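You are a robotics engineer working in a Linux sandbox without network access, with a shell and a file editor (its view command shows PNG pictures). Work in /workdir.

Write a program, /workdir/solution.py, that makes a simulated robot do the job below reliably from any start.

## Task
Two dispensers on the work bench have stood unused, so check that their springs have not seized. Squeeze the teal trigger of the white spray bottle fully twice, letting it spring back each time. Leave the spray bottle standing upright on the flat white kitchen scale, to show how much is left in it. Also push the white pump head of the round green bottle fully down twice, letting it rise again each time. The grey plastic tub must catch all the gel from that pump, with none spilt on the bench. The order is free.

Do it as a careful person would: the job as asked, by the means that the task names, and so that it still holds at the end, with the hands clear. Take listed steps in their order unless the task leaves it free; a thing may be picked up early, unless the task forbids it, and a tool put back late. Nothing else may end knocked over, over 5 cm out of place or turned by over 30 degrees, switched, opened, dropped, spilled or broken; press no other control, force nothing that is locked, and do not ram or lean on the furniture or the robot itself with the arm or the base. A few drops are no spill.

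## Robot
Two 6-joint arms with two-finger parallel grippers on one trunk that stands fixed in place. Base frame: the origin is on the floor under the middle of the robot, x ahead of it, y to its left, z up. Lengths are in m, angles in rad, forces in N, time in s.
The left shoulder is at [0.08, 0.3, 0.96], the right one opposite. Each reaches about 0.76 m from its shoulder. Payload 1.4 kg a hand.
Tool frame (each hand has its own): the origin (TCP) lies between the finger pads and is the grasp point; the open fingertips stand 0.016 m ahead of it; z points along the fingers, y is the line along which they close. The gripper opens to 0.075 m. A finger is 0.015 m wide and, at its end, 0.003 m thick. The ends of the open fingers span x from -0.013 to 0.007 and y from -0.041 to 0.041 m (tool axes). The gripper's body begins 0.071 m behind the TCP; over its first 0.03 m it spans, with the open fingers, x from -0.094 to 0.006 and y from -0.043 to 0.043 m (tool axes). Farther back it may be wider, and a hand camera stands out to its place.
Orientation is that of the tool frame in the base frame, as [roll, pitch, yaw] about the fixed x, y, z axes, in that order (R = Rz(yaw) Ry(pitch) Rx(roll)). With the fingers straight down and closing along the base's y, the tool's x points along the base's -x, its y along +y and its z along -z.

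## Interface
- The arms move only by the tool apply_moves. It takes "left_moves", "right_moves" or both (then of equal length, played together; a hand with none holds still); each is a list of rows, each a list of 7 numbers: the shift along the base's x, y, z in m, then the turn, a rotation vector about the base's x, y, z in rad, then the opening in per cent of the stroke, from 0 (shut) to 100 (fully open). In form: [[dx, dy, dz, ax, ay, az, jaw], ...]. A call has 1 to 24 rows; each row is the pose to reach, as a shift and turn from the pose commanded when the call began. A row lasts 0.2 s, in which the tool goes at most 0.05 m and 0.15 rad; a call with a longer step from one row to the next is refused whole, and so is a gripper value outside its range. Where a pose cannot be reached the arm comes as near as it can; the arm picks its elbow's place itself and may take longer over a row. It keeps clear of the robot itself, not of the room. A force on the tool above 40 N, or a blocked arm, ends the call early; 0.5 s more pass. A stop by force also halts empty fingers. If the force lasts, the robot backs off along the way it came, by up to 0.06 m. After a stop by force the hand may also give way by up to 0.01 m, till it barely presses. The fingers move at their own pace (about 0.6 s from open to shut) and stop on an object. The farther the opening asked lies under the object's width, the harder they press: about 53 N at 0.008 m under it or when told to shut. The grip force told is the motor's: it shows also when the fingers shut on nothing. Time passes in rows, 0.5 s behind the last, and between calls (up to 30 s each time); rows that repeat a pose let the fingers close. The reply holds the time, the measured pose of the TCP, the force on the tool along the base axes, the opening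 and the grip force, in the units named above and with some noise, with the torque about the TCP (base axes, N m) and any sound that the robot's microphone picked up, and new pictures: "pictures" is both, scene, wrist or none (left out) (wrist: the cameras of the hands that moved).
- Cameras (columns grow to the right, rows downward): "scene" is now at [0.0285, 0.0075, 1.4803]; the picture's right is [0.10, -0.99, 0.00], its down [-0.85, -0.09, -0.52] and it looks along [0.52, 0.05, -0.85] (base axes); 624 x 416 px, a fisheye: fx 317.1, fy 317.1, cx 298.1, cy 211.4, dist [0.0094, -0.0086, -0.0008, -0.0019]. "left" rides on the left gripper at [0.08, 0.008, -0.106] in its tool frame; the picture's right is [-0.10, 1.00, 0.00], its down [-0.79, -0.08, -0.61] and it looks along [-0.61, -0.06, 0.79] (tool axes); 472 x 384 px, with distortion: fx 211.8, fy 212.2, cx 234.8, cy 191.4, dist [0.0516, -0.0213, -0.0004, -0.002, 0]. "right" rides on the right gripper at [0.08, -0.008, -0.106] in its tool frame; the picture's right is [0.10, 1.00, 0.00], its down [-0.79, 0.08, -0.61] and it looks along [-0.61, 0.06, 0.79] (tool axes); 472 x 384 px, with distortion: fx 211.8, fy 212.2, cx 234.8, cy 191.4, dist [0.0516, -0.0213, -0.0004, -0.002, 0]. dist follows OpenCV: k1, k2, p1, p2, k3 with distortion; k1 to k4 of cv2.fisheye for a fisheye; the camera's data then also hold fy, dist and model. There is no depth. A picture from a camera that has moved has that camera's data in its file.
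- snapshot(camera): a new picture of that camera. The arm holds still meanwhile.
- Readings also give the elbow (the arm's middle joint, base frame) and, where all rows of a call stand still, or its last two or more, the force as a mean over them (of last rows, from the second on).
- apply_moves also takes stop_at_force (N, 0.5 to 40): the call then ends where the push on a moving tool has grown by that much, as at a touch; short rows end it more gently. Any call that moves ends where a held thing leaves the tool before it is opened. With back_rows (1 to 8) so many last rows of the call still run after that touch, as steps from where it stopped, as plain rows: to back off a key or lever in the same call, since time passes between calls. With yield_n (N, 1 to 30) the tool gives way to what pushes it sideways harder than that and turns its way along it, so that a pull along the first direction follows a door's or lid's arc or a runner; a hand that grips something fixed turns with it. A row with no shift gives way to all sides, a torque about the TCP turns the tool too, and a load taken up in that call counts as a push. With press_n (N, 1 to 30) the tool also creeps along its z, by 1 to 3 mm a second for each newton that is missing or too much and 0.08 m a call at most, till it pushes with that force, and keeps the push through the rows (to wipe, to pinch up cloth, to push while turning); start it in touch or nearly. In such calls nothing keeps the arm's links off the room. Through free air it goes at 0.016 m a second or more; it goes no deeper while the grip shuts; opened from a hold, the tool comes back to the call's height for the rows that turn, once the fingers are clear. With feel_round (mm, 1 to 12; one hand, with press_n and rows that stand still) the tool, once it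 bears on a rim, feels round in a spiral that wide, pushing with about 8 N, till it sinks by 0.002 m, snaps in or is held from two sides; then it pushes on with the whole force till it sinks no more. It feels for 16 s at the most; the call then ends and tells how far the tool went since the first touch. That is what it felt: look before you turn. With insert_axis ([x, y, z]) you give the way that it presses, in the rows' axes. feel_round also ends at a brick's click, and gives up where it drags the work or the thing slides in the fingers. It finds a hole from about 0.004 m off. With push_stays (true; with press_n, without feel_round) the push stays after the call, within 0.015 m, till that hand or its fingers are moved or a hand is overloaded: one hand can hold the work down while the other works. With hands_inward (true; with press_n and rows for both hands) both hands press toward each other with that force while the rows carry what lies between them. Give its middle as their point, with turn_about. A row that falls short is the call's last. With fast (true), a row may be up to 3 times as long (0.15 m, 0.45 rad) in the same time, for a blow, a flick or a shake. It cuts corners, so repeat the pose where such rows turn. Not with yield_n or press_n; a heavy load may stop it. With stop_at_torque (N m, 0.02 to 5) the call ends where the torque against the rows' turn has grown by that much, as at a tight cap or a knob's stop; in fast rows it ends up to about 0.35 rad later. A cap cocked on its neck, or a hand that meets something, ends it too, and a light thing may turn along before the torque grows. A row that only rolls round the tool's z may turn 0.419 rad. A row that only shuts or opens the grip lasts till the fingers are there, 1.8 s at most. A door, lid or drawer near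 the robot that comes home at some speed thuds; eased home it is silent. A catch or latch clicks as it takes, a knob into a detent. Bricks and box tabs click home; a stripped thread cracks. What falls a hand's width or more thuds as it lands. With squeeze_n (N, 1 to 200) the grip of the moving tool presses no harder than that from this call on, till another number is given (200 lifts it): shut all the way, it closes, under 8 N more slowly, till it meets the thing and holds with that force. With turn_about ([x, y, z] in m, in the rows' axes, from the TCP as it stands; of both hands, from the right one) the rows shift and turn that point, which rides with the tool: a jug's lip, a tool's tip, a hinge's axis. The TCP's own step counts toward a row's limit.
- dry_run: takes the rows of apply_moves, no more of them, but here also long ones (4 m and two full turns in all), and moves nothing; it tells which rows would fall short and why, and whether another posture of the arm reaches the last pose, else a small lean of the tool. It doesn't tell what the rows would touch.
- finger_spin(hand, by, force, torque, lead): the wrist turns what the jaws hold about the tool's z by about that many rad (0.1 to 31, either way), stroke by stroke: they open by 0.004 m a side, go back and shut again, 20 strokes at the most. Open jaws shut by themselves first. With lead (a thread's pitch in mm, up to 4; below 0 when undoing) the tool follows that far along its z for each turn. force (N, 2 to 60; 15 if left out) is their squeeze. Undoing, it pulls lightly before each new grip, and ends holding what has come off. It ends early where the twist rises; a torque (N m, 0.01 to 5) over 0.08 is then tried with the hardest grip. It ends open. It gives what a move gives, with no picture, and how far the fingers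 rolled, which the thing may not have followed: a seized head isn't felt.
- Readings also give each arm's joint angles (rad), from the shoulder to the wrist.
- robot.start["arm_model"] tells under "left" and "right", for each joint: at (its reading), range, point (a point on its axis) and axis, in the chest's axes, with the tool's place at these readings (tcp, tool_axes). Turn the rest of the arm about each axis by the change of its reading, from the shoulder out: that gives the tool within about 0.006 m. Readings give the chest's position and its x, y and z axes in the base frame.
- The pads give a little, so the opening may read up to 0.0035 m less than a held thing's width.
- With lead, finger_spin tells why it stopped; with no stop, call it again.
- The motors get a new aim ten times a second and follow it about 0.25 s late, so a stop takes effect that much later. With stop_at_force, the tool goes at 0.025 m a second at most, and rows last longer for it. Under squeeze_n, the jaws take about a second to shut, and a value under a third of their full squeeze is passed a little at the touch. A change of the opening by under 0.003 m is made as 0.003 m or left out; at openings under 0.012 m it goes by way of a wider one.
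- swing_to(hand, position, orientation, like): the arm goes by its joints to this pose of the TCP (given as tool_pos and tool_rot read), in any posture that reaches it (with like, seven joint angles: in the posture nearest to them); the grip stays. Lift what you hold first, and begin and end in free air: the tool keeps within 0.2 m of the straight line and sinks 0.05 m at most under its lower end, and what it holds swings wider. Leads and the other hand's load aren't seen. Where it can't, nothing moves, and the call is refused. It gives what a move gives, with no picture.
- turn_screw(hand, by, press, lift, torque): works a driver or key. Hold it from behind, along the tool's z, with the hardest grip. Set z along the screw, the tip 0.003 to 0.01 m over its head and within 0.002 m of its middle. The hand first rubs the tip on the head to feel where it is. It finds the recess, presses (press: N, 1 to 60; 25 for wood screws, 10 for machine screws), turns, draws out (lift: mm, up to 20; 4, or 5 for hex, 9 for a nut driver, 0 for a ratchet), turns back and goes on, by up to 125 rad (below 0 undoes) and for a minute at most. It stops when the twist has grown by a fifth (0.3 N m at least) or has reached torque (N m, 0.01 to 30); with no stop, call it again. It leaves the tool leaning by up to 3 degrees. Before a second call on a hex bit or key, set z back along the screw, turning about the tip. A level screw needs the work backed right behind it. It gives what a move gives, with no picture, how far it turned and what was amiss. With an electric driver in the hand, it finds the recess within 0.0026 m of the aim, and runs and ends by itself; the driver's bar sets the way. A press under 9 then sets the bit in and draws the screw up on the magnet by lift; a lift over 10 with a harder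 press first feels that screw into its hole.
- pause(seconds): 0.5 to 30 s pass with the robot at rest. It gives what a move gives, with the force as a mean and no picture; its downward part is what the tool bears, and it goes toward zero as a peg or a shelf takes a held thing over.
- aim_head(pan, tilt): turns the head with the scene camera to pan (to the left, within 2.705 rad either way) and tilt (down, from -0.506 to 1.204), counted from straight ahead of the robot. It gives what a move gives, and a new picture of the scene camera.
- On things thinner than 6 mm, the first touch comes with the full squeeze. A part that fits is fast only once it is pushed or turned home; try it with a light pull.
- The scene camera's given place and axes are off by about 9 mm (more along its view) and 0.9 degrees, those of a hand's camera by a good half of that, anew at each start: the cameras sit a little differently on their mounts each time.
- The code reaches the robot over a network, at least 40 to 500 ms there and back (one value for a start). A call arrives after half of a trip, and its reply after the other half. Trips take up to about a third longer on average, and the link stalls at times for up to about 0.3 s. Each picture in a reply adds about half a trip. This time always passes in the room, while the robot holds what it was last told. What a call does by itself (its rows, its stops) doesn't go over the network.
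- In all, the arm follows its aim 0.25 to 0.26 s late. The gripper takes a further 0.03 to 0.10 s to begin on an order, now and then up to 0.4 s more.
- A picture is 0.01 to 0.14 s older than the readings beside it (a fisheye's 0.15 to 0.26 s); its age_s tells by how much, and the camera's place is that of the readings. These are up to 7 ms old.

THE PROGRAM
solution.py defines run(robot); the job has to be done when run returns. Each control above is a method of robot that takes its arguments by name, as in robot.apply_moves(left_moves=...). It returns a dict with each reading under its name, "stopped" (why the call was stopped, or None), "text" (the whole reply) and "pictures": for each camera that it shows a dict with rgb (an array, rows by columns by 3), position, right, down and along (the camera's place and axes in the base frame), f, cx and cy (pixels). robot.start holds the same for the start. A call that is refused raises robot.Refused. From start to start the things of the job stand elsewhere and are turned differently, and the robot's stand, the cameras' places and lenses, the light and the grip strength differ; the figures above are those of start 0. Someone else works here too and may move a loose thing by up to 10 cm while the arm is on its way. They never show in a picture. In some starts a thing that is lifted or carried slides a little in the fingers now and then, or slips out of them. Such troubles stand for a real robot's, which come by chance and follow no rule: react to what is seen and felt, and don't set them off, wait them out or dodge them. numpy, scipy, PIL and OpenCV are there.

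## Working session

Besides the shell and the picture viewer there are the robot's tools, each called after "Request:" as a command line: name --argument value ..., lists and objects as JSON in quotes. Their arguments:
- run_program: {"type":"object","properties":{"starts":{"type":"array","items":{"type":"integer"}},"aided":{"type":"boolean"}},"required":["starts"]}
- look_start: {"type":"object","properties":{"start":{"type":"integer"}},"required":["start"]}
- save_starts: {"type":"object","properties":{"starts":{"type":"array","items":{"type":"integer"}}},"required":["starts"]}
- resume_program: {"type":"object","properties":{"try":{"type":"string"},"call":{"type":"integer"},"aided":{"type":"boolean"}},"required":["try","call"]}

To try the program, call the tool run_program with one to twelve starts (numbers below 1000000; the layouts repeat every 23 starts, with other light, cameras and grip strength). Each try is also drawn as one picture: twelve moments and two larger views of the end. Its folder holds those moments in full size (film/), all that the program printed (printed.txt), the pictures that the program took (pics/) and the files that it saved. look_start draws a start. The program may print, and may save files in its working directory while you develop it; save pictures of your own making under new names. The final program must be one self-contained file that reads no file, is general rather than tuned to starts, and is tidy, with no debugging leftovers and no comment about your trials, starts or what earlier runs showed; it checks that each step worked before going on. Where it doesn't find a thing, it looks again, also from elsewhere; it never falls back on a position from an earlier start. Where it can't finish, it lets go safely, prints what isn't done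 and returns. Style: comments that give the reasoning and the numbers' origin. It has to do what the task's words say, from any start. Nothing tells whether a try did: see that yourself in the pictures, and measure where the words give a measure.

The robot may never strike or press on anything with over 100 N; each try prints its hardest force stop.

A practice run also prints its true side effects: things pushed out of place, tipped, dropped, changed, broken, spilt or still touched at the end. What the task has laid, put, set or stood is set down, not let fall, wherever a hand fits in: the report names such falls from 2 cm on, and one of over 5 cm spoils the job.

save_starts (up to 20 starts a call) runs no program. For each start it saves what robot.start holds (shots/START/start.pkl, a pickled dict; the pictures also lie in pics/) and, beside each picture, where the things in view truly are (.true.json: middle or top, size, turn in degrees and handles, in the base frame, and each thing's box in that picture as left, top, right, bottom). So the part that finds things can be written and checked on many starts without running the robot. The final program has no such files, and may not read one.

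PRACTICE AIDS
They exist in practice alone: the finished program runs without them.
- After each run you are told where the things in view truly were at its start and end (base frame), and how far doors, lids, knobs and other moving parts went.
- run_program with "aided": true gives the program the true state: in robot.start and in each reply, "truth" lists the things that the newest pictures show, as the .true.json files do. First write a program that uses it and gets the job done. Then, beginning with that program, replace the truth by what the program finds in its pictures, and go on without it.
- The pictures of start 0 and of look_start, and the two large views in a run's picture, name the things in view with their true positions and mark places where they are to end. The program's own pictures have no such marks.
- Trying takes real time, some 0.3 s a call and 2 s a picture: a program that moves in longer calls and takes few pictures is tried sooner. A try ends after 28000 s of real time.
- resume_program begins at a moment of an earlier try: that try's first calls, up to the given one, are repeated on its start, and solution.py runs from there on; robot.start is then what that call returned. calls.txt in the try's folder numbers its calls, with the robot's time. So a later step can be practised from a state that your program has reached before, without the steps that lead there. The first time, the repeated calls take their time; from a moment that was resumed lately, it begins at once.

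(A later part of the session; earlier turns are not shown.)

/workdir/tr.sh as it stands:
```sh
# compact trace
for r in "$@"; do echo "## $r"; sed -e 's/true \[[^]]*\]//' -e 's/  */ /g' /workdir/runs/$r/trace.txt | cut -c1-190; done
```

```bash
cd /workdir && sh tr.sh 026_start57 | sed -n '1,75p' | cut -c1-150 | grep -v "^ tub\|^ pump"
```

```text
## 026_start57
 0 0.0 forget left
 0 0.0 forget right
 3 2.2 mount left [ 1.9 2. -10.6] [1.]
 8 9.7 mount right [ 0.4 -1.5 0.2] [0.98]
 12 16.3 scene [-0.81 -0.86] 
 12 16.3 over tub 0.008
 15 24.1 sight pump [0.9 0.9] yaw 0 tilt 0 | off [ 1 -4 -4 3 8 75] trav 0.00/-0.00 tcp [ -8.7 -25.9 262.8] gap 0.0 lag 0.017
 18 26.7 sight pump [0.89 0.9 ] yaw 0 tilt 0 | off [ 4 -6 -4 -3 6 77] trav 0.01/-0.00 tcp [ -5.2 2.6 212.7] gap 0.0 lag 0.010
 20 28.1 sight pump [0.89 0.87] yaw 0 tilt 0 | off [ 4 -7 -4 -4 7 77] trav -0.00/-0.00 tcp [ -3.1 2.5 214.6] gap 0.0 lag 0.014
 21 28.1 scene [0.76 0.94] 
 21 28.1 over tub 0.009
 21 28.1 SETBACK in pump the spout is not seen to be over the tub [0.76 0.94]
 27 37.5 scene [0.79 0.88] 
 27 37.5 over tub 0.009
 30 43.2 sight pump [0.92 0.93] yaw 0 tilt 0 | off [ 0 -2 -4 7 7 76] trav 0.00/-0.00 tcp [-11.4 -29.6 269.2] gap 0.0 lag 0.008
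 32 45.1 sight pump [0.87 0.88] yaw 0 tilt 0 | off [ 3 -4 -5 0 7 78] trav 0.00/-0.00 tcp [ -5.5 2.4 214.7] gap 0.0 lag 0.002
 34 46.6 sight pump [0.86 0.86] yaw 0 tilt 0 | off [ 4 -6 -4 -1 7 78] trav 0.00/-0.00 tcp [ -3.9 2.3 213.5] gap 0.0 lag 0.005
 35 46.6 scene [ 0.73 -0.75 0.94] 
 35 46.6 over tub 0.071
 37 50.9 sight pump [0.94 0.94] yaw 0 tilt 0 | off [ 6 -6 -7 -8 6 77] trav 0.55/0.58 tcp [ -1.1 2.4 184. ] gap 0.0 lag 0.081
 39 53.1 sight pump [0.92 0.93] yaw 0 tilt 0 | off [ 5 -6 -10 -9 10 82] trav 0.87/0.90 tcp [ -0.5 2.7 179.7] gap 0.0 lag 0.143
 41 54.9 sight pump [0.85 0.9 ] yaw 0 tilt 0 | off [ 4 -6 -12 -4 12 84] trav 0.93/0.98 tcp [ -0.2 2.9 178.6] gap 0.0 lag 0.154
 43 56.9 sight pump [0.88 0.92] yaw 0 tilt 0 | off [ 4 -6 -12 -7 12 84] trav 0.95/1.00 tcp [ -0.3 3.3 183.6] gap 8.0 lag 0.155
 44 59.4 forget right
 44 59.4 SETBACK in pump the right arm was stopped: stopped in row 3 (right hand): the arm was blocked (hand on something outside); the commanded pose
 47 66.0 forget right
 50 68.1 scene [ 0.64 -0.81 0.87] 
 50 68.1 over tub 0.006
 51 74.0 forget right
 53 74.8 sight pump [0.89 0.88] yaw 0 tilt 0 | off [ 0 -3 -4 7 7 75] trav 0.00/-0.00 tcp [ -7.6 -27.9 262.5] gap 0.0 lag -0.012
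 56 77.4 sight pump [0.91 0.9 ] yaw 0 tilt 0 | off [ 5 -6 -4 -2 7 78] trav -0.00/-0.00 tcp [ -6.2 4.9 209.2] gap 0.0 lag 0.002
 59 79.7 sight pump [0.88 0.88] yaw 0 tilt 0 | off [ 5 -6 -3 0 7 77] trav 0.00/-0.00 tcp [ -2.9 1.7 212.9] gap 0.0 lag -0.010
 60 79.7 scene [0.77 0.93] 
 60 79.7 over tub 0.008
 60 79.7 SETBACK in pump the spout is not seen to be over the tub [0.77 0.93]
 66 89.4 scene [0.81 0.86] 
 66 89.4 over tub 0.010
 69 95.4 sight pump [0.91 0.9 ] yaw 0 tilt 0 | off [ 1 -4 -5 5 7 76] trav 0.00/-0.00 tcp [-12.1 -26.5 267.6] gap 0.0 lag 0.007
 72 98.0 sight pump [0.91 0.9 ] yaw 0 tilt 0 | off [ 4 -4 -5 1 7 77] trav -0.00/-0.00 tcp [ -5.9 1.2 215.9] gap 0.0 lag 0.007
 75 100.3 sight pump [0.88 0.88] yaw 0 tilt 0 | off [ 4 -4 -4 0 7 76] trav -0.01/-0.00 tcp [ -1.2 1. 209.2] gap 0.0 lag -0.019
 78 102.5 sight pump [0.88 0.88] yaw 0 tilt 0 | off [ 4 -4 -4 0 7 76] trav -0.00/-0.00 tcp [ -1.9 1.1 209.6] gap 0.0 lag -0.031
 79 102.5 scene [0.76 0.94] 
 79 102.5 over tub 0.013
 81 105.7 sight pump [0.95 0.95] yaw 0 tilt 0 | off [ 6 -5 -7 -4 6 77] trav 0.46/0.48 tcp [ -0.5 1. 184.9] gap 0.0 lag 0.062
 83 108.0 sight pump [0.88 0.93] yaw 0 tilt 0 | off [ 5 -5 -10 -4 9 81] trav 0.96/1.00 tcp [ 0.4 1.4 177.9] gap 0.0 lag 0.133
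 84 110.5 forget right
 84 110.5 SETBACK in pump the right arm was stopped: stopped in row 4 (right hand): the arm was blocked (hand on something outside); the commanded pos
 86 112.4 forget right
 87 116.6 forget right
 90 118.6 scene [-0.9 -0.97] 
 spray yaw -88 tilt 0 | off [-6 11 16 54 4 3] trav 0.00/-0.00 
 scale yaw 0 tilt 0 | off [ -3 15 15 6 7 -16] trav 0.00/0.00
 90 118.6 foot on pan [-120. -160. -15.] lean [-3. 18.]
 90 118.6 ranged h 18 yaw -88 tilt 0 | off [-22 7 31 54 4 3] trav 0.00/-0.00 on pan [-135. -164. 0.] 0.0
 93 126.5 sight spray [0.78 0.79] yaw -88 tilt 0 | off [ 1 4 -10 64 31 20] trav 0.00/-0.00 tcp [ -9. -126.9 243.7] gap 49.9 
 96 130.2 sight spray [0.76 0.78] yaw -88 tilt 0 | off [ 4 2 -9 55 30 31] trav 0.00/-0.00 tcp [ -1.2 -76.4 192.2] gap 49.9 
 99 132.8 sight spray [0.86 0.84] yaw -88 tilt 0 | off [ 5 1 -8 5 33 45] trav 0.00/-0.00 tcp [ 0.4 -39.2 187.5] gap 49.9 
102 135.4 sight spray [0.64 0.7 ] yaw -88 tilt 0 | off [ 4 2 -9 -20 39 41] trav 0.00/-0.00 tcp [ 0.7 3.1 191.6] gap 49.9 
```

```bash
cd /workdir && cat build.sh && wc -l src/*.py && cat src/0_head.py src/1_models.py
```

```text
cd /workdir; cat src/[0-9]_*.py > solution.py; [ "$1" = d ] && cat dev/dbg.py >> solution.py; python -m py_compile solution.py
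   50 src/0_head.py
  116 src/1_models.py
  194 src/2_vision.py
  191 src/3_arm.py
  407 src/4_job.py
  958 total
"""Pump the gel bottle twice, stand the spray bottle on the scale and squeeze its trigger twice.

Every thing is a small solid model whose outline is fitted to the pictures. The scene camera finds
the things to about a centimetre. The arms' readings are off by as much again, so each contact is
made from the hand's own camera, which sees the thing and the fingers in the same picture.
Lengths are in m and angles in rad, except in the models, which are drawn in mm.
"""
import cv2
import numpy as np
from scipy.ndimage import gaussian_filter1d
from scipy.spatial import ConvexHull
from scipy.spatial.transform import Rotation

UP = np.array([0.0, 0.0, 1.0])
LEVEL = np.array([[0.0, 0, 1], [0, 1, 0], [-1, 0, 0]])  # tool axes: fingers ahead, camera underneath


class Setback(Exception):
    """A step did not go as it should; the hand withdraws and the things are looked for anew."""


def turn(vector):
    return Rotation.from_rotvec(vector).as_matrix()


def turn_y(angle):
    return turn([0, angle, 0])


def turn_z(angle):
    return turn([0, 0, angle])


def rotation_vector(matrix):
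    return Rotation.from_matrix(matrix).as_rotvec()


def pointing(heading, dip=0.0, roll=0.0):
    """Tool axes for fingers that point along a heading, dipped below level and rolled."""
    return turn_z(heading) @ turn_y(dip) @ LEVEL @ turn_z(roll)


def wrap(angle):
    return (angle + np.pi) % (2 * np.pi) - np.pi


def ramp(value, low, high):
    return np.clip((value - low) / (high - low), 0, 1)


# ---------------------------------------------------------------- shapes of the things

class Part:
    """A convex solid of one colour, given by points in mm."""

    def __init__(self, colour, points, moves=False):
        hull = ConvexHull(np.array(points, float) / 1000)
        self.colour, self.moves = colour, moves
        self.corners = hull.points[hull.vertices]
        self.planes = np.unique(hull.equations.round(7), axis=0)

    def entry(self, eye, rays):
        """How far along each ray it enters the solid; infinite where it misses."""
        slope = rays @ self.planes[:, :3].T
        slope[np.abs(slope) < 1e-9] = 1e-9
        cut = -(self.planes[:, :3] @ eye + self.planes[:, 3]) / slope
        enter = np.where(slope < 0, cut, 0).max(1)
        leave = np.where(slope > 0, cut, np.inf).min(1)
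        return np.where(enter < leave, enter, np.inf)


def rings(*sections, power=2.0, at=(0, 0), count=20):
    """Level ovals (height, half length[, half width]); a power over 2 makes them boxier."""
    angle = np.arange(count) * 2 * np.pi / count
    x, y = (np.sign(v) * np.abs(v) ** (2 / power) for v in (np.cos(angle), np.sin(angle)))
    return [(at[0] + s[1] * u, at[1] + s[-1] * v, s[0]) for s in sections for u, v in zip(x, y)]


def slab(half_width, *profile):
    """A side profile of (x, z) corners, drawn out to both sides."""
    return [(x, side * half_width, z) for x, z in profile for side in (-1, 1)]


def plates(radius, *sections):
    """Level rectangles (height, half length, half width) with rounded corners."""
    return [(i * (a - radius + radius * np.cos(t)), j * (b - radius + radius * np.sin(t)), height)
            for height, a, b in sections for i in (-1, 1) for j in (-1, 1) for t in np.linspace(0, np.pi / 2, 5)]


class Model:
    """Parts that make a thing. Its pose is [x, y, z of the anchor, yaw, lean about x, about y, travel].

    The anchor lies on the upright axis, `height` above the foot. `joint` gives the moving parts' turn
    and shift for a travel, from 0 at rest to 1 at the stop.
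    """

    def __init__(self, name, parts, height=0.0, joint=None):
        self.name, self.parts, self.height, self.joint = name, parts, height, joint

    def frame(self, pose):
        """Axes of the thing and the place of its foot."""
        axes = turn([pose[4], pose[5], 0]) @ turn_z(pose[3])
        return axes, pose[:3] - self.height * axes[:, 2]

    def frames(self, pose):
        axes, foot = self.frame(pose)
        twist, shift = self.joint(pose[6]) if self.joint else (np.eye(3), np.zeros(3))
        return (axes, foot), (axes @ twist, foot + axes @ shift)

    def solids(self, pose):
        frames = self.frames(pose)
        return [(part, *frames[part.moves]) for part in self.parts]

    def locate(self, pose, points, moving):
        fixed, moved = (points @ axes.T + origin for axes, origin in self.frames(pose))
        return np.where(moving[:, None], moved, fixed)


def trigger_swing(travel):
    """The trigger swings 20 degrees about a pin in the head."""
    twist, pin = turn_y(np.radians(20) * travel), np.array([0.032, 0, 0.248])
    return twist, pin - twist @ pin


def pump_stroke(travel):
    """The pump head sinks by 13 mm."""
    return np.eye(3), -0.013 * travel * UP


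def fingers(gap):
    """The two wedge-shaped fingers in the tool frame, as (x, y beyond the opening, z)."""
    tip = [(6.3, 0.5, 15.5), (6.3, 3.4, 15.5), (-4, 0.5, 15.5), (-10.3, 0.5, 10)]
    kink = [(7, 0.5, -12), (7, 7.5, -12), (-26.8, 0.5, -12)]
    root = [(7, 0.5, -52), (7, 24.2, -52), (-58, 0.5, -52)]
    return Model("fingers", [Part("black", [(x, side * (500 * gap + y), z) for x, y, z in points])
                             for side in (-1, 1) for points in (tip + kink, kink + root)])


# The sizes were measured from the things' outlines. x runs toward the nozzle or spout, and on the
# scale away from its display.
PALM = Part("palm", slab(75, (7, -60), (7, -110), (-90, -110), (-90, -60)))
SPRAY = Model("spray bottle", [
    Part("white", rings((0, 46.6, 24.5), (8, 53, 28), (86, 54.2, 28.8), (106.4, 53.1, 28.8), power=2.3)),
    Part("white", rings((106.4, 53.1, 28.8), (125, 43.3, 24.5), (145, 33.3, 19.8), power=2.3)),  # shoulder
    Part("white", rings((145, 33.3, 19.8), power=2.3) + rings((165, 22.5, 20.2), (183, 13.4, 14.5))),
    Part("white", rings((183, 13.6), (209.5, 13.6))),  # neck
    Part("teal", rings((209.5, 15.5), (228, 15.5))),  # collar
    Part("teal", rings((228, 10), (240, 10))),
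    Part("white", slab(11.5, (-39.5, 231.8), (-33.7, 226.8), (-14.5, 240), (-14.5, 269), (-19, 269), (-30.7, 262))),
    Part("white", slab(11.5, (-14.5, 240), (9.2, 240), (43.5, 250.8), (43.5, 270.3), (-14.5, 269))),
    Part("teal", slab(7.3, (43.5, 253.5), (56.8, 253.5), (56.8, 267.1), (43.5, 267.1))),  # nozzle
    Part("teal", slab(6.4, (33.5, 243), (39.9, 243), (45.7, 221), (40.6, 221)), moves=True),  # trigger
    Part("teal", slab(6.4, (40.6, 221), (45.7, 221), (43, 203), (38.8, 203)), moves=True),
], height=0.215, joint=trigger_swing)
PUMP = Model("pump bottle", [
    Part("green", rings((0, 44), (4, 47), (104.8, 47), (111, 43.8), (129.4, 15.9), count=28)),
    Part("green", rings((129.4, 15.9), (141, 15.9))),  # collar
    Part("white", rings((141, 5.2), (168.7, 5.2), count=12), moves=True),  # stem
    Part("white", rings((168.7, 16.7), (181.3, 16.7), (185, 11.6)), moves=True),  # head
    Part("white", slab(2.5, (16.7, 173.2), (16.7, 178.2), (115.5, 173.4), (115.5, 178.4)), moves=True),  # spout
    Part("white", rings((163, 2), (176, 2), at=(113, 0), count=8), moves=True),
], height=0.140, joint=pump_stroke)
SCALE = Model("scale", [Part("white", plates(16, (14, 109, 84.5), (18, 109, 84.5)))], height=0.018)
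TUB = Model("tub", [Part("grey", plates(28, (0, 149, 169), (100, 153, 174)))], height=0.100)
```

```bash
cd /workdir && cat src/2_vision.py
```

```text
# ---------------------------------------------------------------- finding the things in pictures

class View:
    """A picture with its camera, and a map from 0 to 1 for each colour of the models."""

    def __init__(self, picture):
        self.rgb = picture["rgb"].astype(np.float32)
        self.eye = np.array(picture["position"], float)
        self.axes = Rotation.from_matrix(np.array([picture[k] for k in ("right", "down", "along")]).T).as_matrix()
        self.lens = np.array([[picture["f"], 0, picture["cx"]], [0, picture["fy"], picture["cy"]], [0, 0, 1]])
        self.dist = np.array(picture["dist"], float)
        self.fisheye = picture["model"] == "fisheye"
        self.screens = []  # solids that may hide the thing looked for
        # Ratios of the channels hold under changing light; soft limits allow for colour casts.
        r, g, b = cv2.split(cv2.GaussianBlur(self.rgb, (0, 0), 0.7))
        top, low = np.maximum(np.maximum(r, g), b), np.minimum(np.minimum(r, g), b)
        plain = 1 - ramp((top - low) / (top + 10), 0.14, 0.28)
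        self.maps = {
            "teal": ramp((np.minimum(g, b) - r - 0.5 * np.abs(g - b)) / (top + 15), 0.08, 0.30),
            "green": ramp((g - np.maximum(r, b)) / (g + 15), 0.05, 0.18),
            "white": plain * (ramp(top, 90, 190) if self.fisheye else ramp(top, 30, 150)),  # hands shade it
            "grey": plain * ramp(top, 40, 70),
            "black": 1 - ramp(top, 50, 130)}

    def project(self, points):
        x, y, z = np.moveaxis((points - self.eye) @ self.axes, -1, 0)
        k = self.dist
        if self.fisheye:
            off = np.hypot(x, y) + 1e-12
            angle = np.arctan2(off, z)
            gain = angle * np.polyval([k[3], k[2], k[1], k[0], 1], angle ** 2) / off
            u, v = x * gain, y * gain
        else:
            x, y = x / np.maximum(z, 1e-3), y / np.maximum(z, 1e-3)
            square = np.minimum(x * x + y * y, 3)  # beyond the picture the polynomial folds back
            gain = np.polyval([k[4], k[1], k[0], 1], square)
            u = x * gain + 2 * k[2] * x * y + k[3] * (square + 2 * x * x)
            v = y * gain + 2 * k[3] * x * y + k[2] * (square + 2 * y * y)
        return np.stack([u, v], -1) * self.lens.diagonal()[:2] + self.lens[:2, 2]

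    def rays(self, pixels):
        undistort = cv2.fisheye.undistortPoints if self.fisheye else cv2.undistortPoints
        flat = undistort(np.array(pixels, float).reshape(-1, 1, 2), self.lens, self.dist).reshape(-1, 2)
        return np.c_[flat, np.ones(len(flat))] @ self.axes.T

    def first_hit(self, solids, pixels):
        """For each pixel the index of the nearest solid, or -1."""
        rays = self.rays(pixels)
        depth = np.array([part.entry((self.eye - origin) @ axes, rays @ axes) for part, axes, origin in solids])
        return np.where(np.isfinite(depth.min(0)), depth.argmin(0), -1)


def sample(image, pixels):
    pixels = pixels.astype(np.float32)
    return cv2.remap(image, pixels[..., 0], pixels[..., 1], cv2.INTER_LINEAR, borderMode=cv2.BORDER_REPLICATE)


class Outline:
    """Points about 3 px apart where a model in a pose would show a change of colour."""

    def __init__(self, view, model, pose):
        solids = model.solids(pose)
        rims = [(index, *self.rim(view, *solid)) for index, solid in enumerate(solids)
                if ((solid[0].corners @ solid[1].T + solid[2] - view.eye) @ view.axes[:, 2]).min() > 0.01]
        self.count = 0
        if not rims:
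            return
        owner = np.concatenate([np.full(len(rim[1]), rim[0]) for rim in rims])
        points, pixels, normals = (np.concatenate([rim[k] for rim in rims]) for k in (1, 2, 3))
        everything = solids + view.screens
        colours = np.array([part.colour for part, _, _ in everything] + ["background"])
        probes = np.vstack([pixels + distance * normals for distance in (-0.7, 0.7, 2.5)])
        inner, outer, beyond = view.first_hit(everything, probes).reshape(3, -1)
        keep = (inner == owner) & (colours[outer] != colours[owner]) & (colours[beyond] != colours[owner])
        keep &= (beyond < len(solids)) & ((pixels > 4) & (pixels < np.array(view.rgb.shape[1::-1]) - 5)).all(1)
        self.points, self.pixels, self.normals = points[keep], pixels[keep], normals[keep]
        self.colour = colours[owner[keep]]
        self.moving = np.array([part.moves for part in model.parts])[owner[keep]]
        self.weight = np.where(self.colour == "teal", 3.0, 1.0)  # teal stands out against any background
        self.count = len(self.points)

    @staticmethod
    def rim(view, part, axes, origin):
        """Points on one part's silhouette, their pixels and their outward normals."""
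        seen = (part.corners @ axes.T + origin - view.eye) @ view.axes
        order = cv2.convexHull((seen[:, :2] / seen[:, 2:]).astype(np.float32), returnPoints=False).ravel()
        ring = part.corners[np.r_[order, order[0]]]
        length = np.r_[0, np.cumsum(np.linalg.norm(np.diff(view.project(ring @ axes.T + origin), axis=0), axis=1))]
        at = np.linspace(0, length[-1], int(np.clip(length[-1] / 3, 4, 120)), endpoint=False) + 1
        here, ahead = (np.stack([np.interp(s % length[-1], length, c) for c in ring.T], 1) for s in (at, at + 0.1))
        pixels = view.project(here @ axes.T + origin)
        along = view.project(ahead @ axes.T + origin) - pixels
        return here, pixels, along[:, ::-1] * [1, -1] / (np.linalg.norm(along, axis=1, keepdims=True) + 1e-12)

    def colour_at(self, view, offsets):
        places = self.pixels[:, None] + offsets
        values = np.zeros(places.shape[:2], np.float32)
        for colour in set(self.colour):
            rows = self.colour == colour
            values[rows] = sample(view.maps[colour], places[rows])
        return values

    def contrast(self, view, shifts):
        """For each shift, how much more of each part's colour lies inside the outline than outside."""
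        step = (2 if view.fisheye else 3) * self.normals[:, None]
        return self.weight @ (self.colour_at(view, shifts - step) - self.colour_at(view, shifts + step)) / self.weight.sum()

    def edges(self, view, reach):
        """Distance along each normal to the likeliest edge within reach (px), and the trust in it."""
        steps = np.arange(-reach - 2, reach + 2.1, 0.5)
        across = steps[None, :, None] * self.normals[:, None]
        along = (self.normals[:, ::-1] * [1, -1])[:, None]
        profile = sum(sample(view.rgb, self.pixels[:, None] + across + side * along) for side in (-1, 0, 1)) / 3
        slope = 2 * np.linalg.norm(gaussian_filter1d(profile, 1.3, axis=1, order=1), axis=2)
        own = self.colour_at(view, across)
        # An edge counts most where the part's colour ends; white on white still counts a little.
        gate = 0.15 * own[:, :-8] + np.clip(own[:, :-8] - own[:, 8:], 0, 1)
        before, slope, after, steps = slope[:, 3:-5], slope[:, 4:-4], slope[:, 5:-3], steps[4:-4]
        merit = np.sqrt(slope * gate) * ((slope >= before) & (slope > after))
        best = np.arange(self.count), (merit * np.exp(-0.5 * (steps / reach) ** 2)).argmax(1)
        bend = np.maximum(2 * slope[best] - before[best] - after[best], 1e-6)
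        offset = steps[best[1]] + 0.25 * np.clip((after[best] - before[best]) / bend, -1, 1)
        return offset, ramp(merit[best], 0.4, 3.0)


def refine(view, model, pose, prior, spread):
    """Robust least squares of the outline to the edges, held near the prior by its spread (0: fixed).

    Returns the pose and the match: the share of the outline that lies on a clear edge.
    """
    pose, spread = np.array(pose, float), np.array(spread, float)
    free = np.flatnonzero(spread)
    for reach in (5, 4, 3, 2, 2) if view.fisheye else (12, 10, 8, 6, 4, 3, 2, 2):
        line = Outline(view, model, pose)
        if line.count < 30:
            return pose, 0.0
        offset, trust = line.edges(view, reach)
        nudged = (model.locate(pose + 1e-3 * spread * (np.arange(7) == k), line.points, line.moving) for k in free)
        rate = np.stack([((view.project(points) - line.pixels) * line.normals).sum(1) / 1e-3 for points in nudged], 1)
        pull, step = (prior - pose)[free] / spread[free], np.zeros(len(free))
        for width in (1.0, 0.6, 0.35, 0.25):
            # Neighbouring points err together, so each counts for a third.
            weight = 0.3 * line.weight * trust / (1 + ((offset - rate @ step) / (width * reach)) ** 2) ** 2
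            step = np.linalg.solve(rate.T @ (weight[:, None] * rate) + np.eye(len(free)), rate.T @ (weight * offset) + pull)
        pose[free] += step * spread[free]
    on_edge = np.minimum(2 * trust, 1) * (np.abs(offset - rate @ step) < 1)
    # Under the hand, shade and glints hide much of the teal, so there it counts like the rest.
    return pose, np.average(on_edge, weights=line.weight if view.fisheye else None)


def slide(view, model, pose, radius):
    """Moves a pose across the picture, by up to radius px, to its best contrast. Returns both."""
    line = Outline(view, model, pose)
    if line.count < 30:
        return pose, -1.0
    steps = np.arange(-radius, radius + 1, 2)
    shifts = np.stack(np.meshgrid(steps, steps), -1).reshape(1, -1, 2)
    contrast = line.contrast(view, shifts)
    ray = view.rays(view.project(pose[:3]) + shifts[0, contrast.argmax()])[0]
    return np.r_[view.eye + ray * np.linalg.norm(pose[:3] - view.eye) / np.linalg.norm(ray), pose[3:]], contrast.max()


def track(view, model, prior, spread, radius):
    """Fits a model at or near a prior pose. A moving part is tried at both ends and half way."""
    travels = (0, 0.5, 1) if spread[6] else (prior[6],)
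    starts = [prior] + [slide(view, model, np.r_[prior[:6], travel], radius)[0] for travel in travels]
    return max((refine(view, model, start, prior, spread) for start in starts), key=lambda fit: fit[1])


def search(view, model, base, colour, size):
    """Looks over the whole bench for a model that stands at the height `base`.

    The spots that hold most of its telling colour over about `size` are tried in every turn.
    """
    height, cell = base + model.height, 0.005
    x, y = np.meshgrid(np.arange(0.28, 0.90, cell), np.arange(-0.65, 0.65, cell))
    seen = view.project(np.stack([x, y, np.full_like(x, height)], -1))
    inside = ((seen > 0) & (seen < view.rgb.shape[1::-1])).all(-1)
    plan = cv2.GaussianBlur(sample(view.maps[colour], seen) * inside, (0, 0), size / 3 / cell)
    trials = []
    for _ in range(4):
        spot = np.unravel_index(plan.argmax(), plan.shape)
        plan[np.hypot(x - x[spot], y - y[spot]) < max(size / 2, 0.04)] = 0
        for yaw in np.radians(np.arange(0, 360, 15)):
            pose, _ = slide(view, model, np.array([x[spot], y[spot], height, yaw, 0, 0, 0]), 24)
            pose[:3] = view.eye + (pose[:3] - view.eye) * (height - view.eye[2]) / (pose[2] - view.eye[2])
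            trials.append(slide(view, model, pose, 4))
    trials.sort(key=lambda trial: -trial[1])
    # The camera's own error (9 mm, 0.9 degrees) shows as a wrong height and lean.
    spread = [0.03, 0.03, 0.012, 0.3, 0.02, 0.02, 0]
    fits = [refine(view, model, pose, np.r_[pose[:2], height, pose[3:]], spread) for pose, _ in trials[:6]]
    return max(fits, key=lambda fit: fit[1])
```

```bash
cd /workdir && cat src/3_arm.py
```

```text
# ---------------------------------------------------------------- the arms

# Links and joint ranges as in robot.start["arm_model"]: swing, shoulder, elbow, wrist bend, yaw, roll.
UPPER, FORE, WRIST, CROOK = 0.264, 0.2523, 0.074, 0.2405
TOOL = np.array([0.044, 0, 0.1664])  # from the wrist to the TCP, in tool axes
LOW = np.array([-1.5, -1.536, 0.035, -1.536, -1.536, -2.059])
HIGH = np.array([1.5, 2.059, 3.054, 1.536, 1.536, 2.059])
STIFFNESS = np.array([80, 80, 80, 10, 10, 10.0])  # N m per rad, from the joints' lag under a known push
FRICTION = np.array([3.5, 7, 7, 7, 6, 3.5]) / 1000  # rad by which each joint stops short


class Arm:
    """One arm, steered by its joints.

    The joints are springs, so a load or a push is made by aiming each joint past its goal by just
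    the angle that it will give way. `aim` is what was last commanded, `joints` what was reached.
    """

    def __init__(self, robot, side):
        self.robot, self.side = robot, side
        self.outward = 1 if side == "left" else -1
        self.shoulder = np.array([0.06, 0.3 * self.outward, 0.96])
        self.jaw, self.load, self.parked = 100, 0.0, True
        self.read(robot.start)
        self.forget()
        view = View(robot.start["pictures"][side])
        self.camera = self.axes.T @ view.axes, self.axes.T @ (view.eye - self.place)
        self.mount, self.mount_match = np.zeros(3), 0.0

    def forward(self, joints):
        swing, shoulder, elbow, bend, yaw, roll = joints
        fore, dip = shoulder + elbow - CROOK, shoulder + elbow + bend - np.pi / 2
        out = 0.02 + UPPER * np.sin(shoulder) + FORE * np.sin(fore) + WRIST * np.cos(dip)
        up = UPPER * np.cos(shoulder) + FORE * np.cos(fore) - WRIST * np.sin(dip)
        axes = turn_z(swing) @ turn_y(dip) @ turn_z(yaw) @ LEVEL @ turn_z(roll)
        return self.shoulder + turn_z(swing) @ [out, 0, up] + axes @ TOOL, axes

    def inverse(self, place, axes):
        x, y, z = place - axes @ TOOL - self.shoulder
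        swing = np.arctan2(y, x)
        along = turn_z(-swing) @ axes[:, 2]
        yaw, dip = np.arcsin(np.clip(along[1], -1, 1)), np.arctan2(-along[2], along[0])
        out, up = np.hypot(x, y) - 0.02 - WRIST * np.cos(dip), z + WRIST * np.sin(dip)
        fold = np.arccos(np.clip((out ** 2 + up ** 2 - UPPER ** 2 - FORE ** 2) / (2 * UPPER * FORE), -1, 1))
        shoulder = np.arctan2(out, up) - np.arctan2(FORE * np.sin(fold), UPPER + FORE * np.cos(fold))
        rest = (turn_z(swing) @ turn_y(dip) @ turn_z(yaw) @ LEVEL).T @ axes
        bend = dip + np.pi / 2 - shoulder - fold - CROOK
        return np.array([swing, shoulder, fold + CROOK, bend, yaw, np.arctan2(rest[1, 0], rest[0, 0])])

    def room(self, place, axes):
        """The angle left to the nearest joint limit, or to an all but straight elbow."""
        joints = self.inverse(place, axes)
        return min((joints - LOW).min(), (HIGH - joints).min(), joints[2] - CROOK - 0.3)

    def eased(self, place, axes):
        """The pose with the hand turned about the vertical by as little as leaves the joints room."""
        turns = [turn_z(angle) @ axes for angle in sorted(np.arange(-0.6, 0.61, 0.05), key=abs)]
        return place, max(turns, key=lambda turned: min(self.room(place, turned), 0.18))

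    def crosswise(self, place):
        """The heading at which a level hand lies 1.2 rad across the forearm, pointing inward.

        The wrist bears about 1.7 N m. Across the forearm a load's lever on it is 0.13 m, not 0.24 m.
        """
        x, y = (place - self.shoulder)[:2]
        return np.arctan2(y, x) + self.outward * (np.arcsin(TOOL[2] * np.sin(1.2) / np.hypot(x, y)) - 1.2)

    def give(self, joints):
        """How far each joint gives way for each newton that the hand bears upward."""
        height = self.forward(joints)[0][2]
        return np.array([self.forward(joints + step)[0][2] - height for step in 1e-5 * np.eye(6)]) / 1e-5 / STIFFNESS

    def read(self, reply):
        self.place = np.array(reply[self.side + "_tool_pos"])
        self.axes = Rotation.from_euler("xyz", reply[self.side + "_tool_rot"]).as_matrix()
        self.joints = self.inverse(self.place, self.axes)
        self.gap = reply[self.side + "_finger_gap"]

    def forget(self):
        """After a stop the robot counts its moves from where the arm is, so do the same."""
        self.aim, self.bias = self.joints.copy(), np.zeros(6)

    def play(self, aims, pace=0.03, jaws=None):
        """Commands these joint angles in turn, the tool going at most `pace` a row. Returns what was heard.

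        `jaws` gives an opening for each aim; the last one stays.
        """
        path, openings, heard, self.parked = [self.aim], [], "", False
        for aim, jaw in zip(np.clip(aims, LOW + 0.01, HIGH - 0.01), jaws or [self.jaw] * len(aims)):
            (p0, r0), (p1, r1) = self.forward(path[-1]), self.forward(aim)
            swept = max(np.linalg.norm(rotation_vector(r1 @ r0.T)), np.abs(aim - path[-1]).max())
            count = int(np.ceil(max(np.linalg.norm(p1 - p0) / pace, swept / 0.1, 1)))
            path += list(np.linspace(path[-1], aim, count + 1)[1:])
            openings += [jaw] * count
        self.jaw = openings[-1]
        for first in range(0, len(openings), 24):
            (p0, r0), *poses = map(self.forward, path[first:first + 25])
            rows = [[*map(float, p - p0), *map(float, rotation_vector(r @ r0.T)), jaw]
                    for (p, r), jaw in zip(poses, openings[first:])]
            reply = self.robot.apply_moves(**{self.side + "_moves": rows})
            self.read(reply)
            heard += str(reply.get("heard", ""))
            if reply["stopped"]:
                self.forget()
                raise Setback(f"the {self.side} arm was stopped: {reply['stopped']}")
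            self.aim = path[first + len(rows)]
        return heard

    def follow(self, poses, pace=0.03):
        """Moves through free air, and learns from what is left over at the end."""
        aims, goal = [], self.joints
        for pose in poses:
            last, goal = goal, self.inverse(*pose)
            aims.append(goal + self.bias + FRICTION * np.tanh((goal - last) / 0.004) + self.load * self.give(goal))
        self.play(aims, pace)
        error = goal - self.joints
        if self.load:
            give = self.give(goal)
            extra = (poses[-1][0][2] - self.place[2]) / (give ** 2 @ STIFFNESS)
            self.load = np.clip(self.load + 0.8 * extra, 1, 14)
            error -= extra * give
        if np.abs(error).max() > 0.06 and not self.load:  # far more than friction: the command was reset
            self.forget()
        else:
            self.bias += 0.6 * error

    def reach(self, place, axes, pace=0.03, way=()):
        """Goes to a pose, by way of others, and once more corrects what friction has left."""
        if self.room(place, axes) < -0.1:
            raise Setback(f"a place is out of the {self.side} arm's reach")
        self.follow([*way, (place, axes)], pace)
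        if np.linalg.norm(self.place - place) > 0.0015:
            self.follow([(place, axes)], pace)

    def relax(self):
        """Stops pushing or pulling: commands the place where the arm is."""
        self.load = 0.0
        self.play([self.joints + self.bias], pace=0.015)

    def set_jaw(self, opening, shift=np.zeros(3)):
        """Moves the fingers gently, and the hand with them by a small shift. Returns what was heard."""
        step = self.inverse(self.place + shift, self.axes) - self.inverse(self.place, self.axes)
        shares = (0.25, 0.5, 0.75, 1, 1, 1)
        return self.play([self.aim + share * step for share in shares],
                         jaws=[self.jaw + share * (opening - self.jaw) for share in shares])

    def look(self):
        """A picture of the hand's camera, placed rightly with respect to the fingers."""
        view = View(self.robot.snapshot(camera=self.side)["pictures"][self.side])
        self.axes = view.axes @ self.camera[0].T
        self.place = view.eye - self.axes @ self.camera[1]
        view.eye -= self.axes @ self.mount
        view.screens = [(part, self.axes, self.place) for part in fingers(self.gap).parts + [PALM]]
        return view

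    def calibrate(self):
        """Finds how far the camera sits off its stated place (about 5 mm) from the fingers' outline."""
        view = self.look()
        view.eye, view.axes = self.axes.T @ (view.eye - self.place) + self.mount, self.axes.T @ view.axes
        view.screens = [(PALM, np.eye(3), 0.02 * UP)]  # also over the fingers' roots, which are no plain wedges
        pose, match = track(view, fingers(self.gap), np.zeros(7), [0.005] * 3 + [0] * 4, 36)
        if match > max(self.mount_match, 0.5):
            self.mount, self.mount_match = pose[:3], match

    def sight(self, model, prior, first=False, moving=False):
        """The thing's pose as this hand sees it, in the frame of this arm's readings."""
        view = self.look()
        # Against the scene camera the readings may be 3 cm and 7 degrees off; between two sights, little.
        wide = [0.02, 0.02, 0.02, 0.1, 0.06, 0.06, moving]
        narrow = [0.005, 0.005, 0.005, 0.06, 0.015, 0.015, moving]
        pose, match = track(view, model, prior, wide if first else narrow, 56 if first else 24)
        freed, freed_match = track(view, model, pose, wide, 24)
        if freed_match > match + 0.08:  # the thing is not where it was
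            pose, match = freed, freed_match
        if match < 0.4:  # right fits reach 0.5 (white on white) to 0.95, wrong ones stay under 0.35
            raise Setback(f"the {self.side} hand does not see the {model.name} where it was")
        return pose

    def solids(self):
        """Rough shapes of hand and arm, for what they hide from the scene camera."""
        swing, shoulder = self.joints[:2]
        elbow = self.shoulder + turn_z(swing) @ [0.02 + UPPER * np.sin(shoulder), 0, UPPER * np.cos(shoulder)]
        wrist = self.place - self.axes @ TOOL
        bend = wrist - WRIST * turn_z(swing) @ turn_y(self.joints[1:4].sum() - np.pi / 2)[:, 0]
        ball = np.array(rings((-45, 25), (0, 50), (45, 25), count=8))
        links = [Part("arm", np.vstack([ball + 1000 * a, ball + 1000 * b]))
                 for a, b in ((self.shoulder, elbow), (elbow, bend), (bend, wrist), (wrist, wrist + 0.06 * self.axes[:, 2]))]
        return ([(part, np.eye(3), np.zeros(3)) for part in links]
                + [(part, self.axes, self.place) for part in fingers(self.gap).parts + [PALM]])
```

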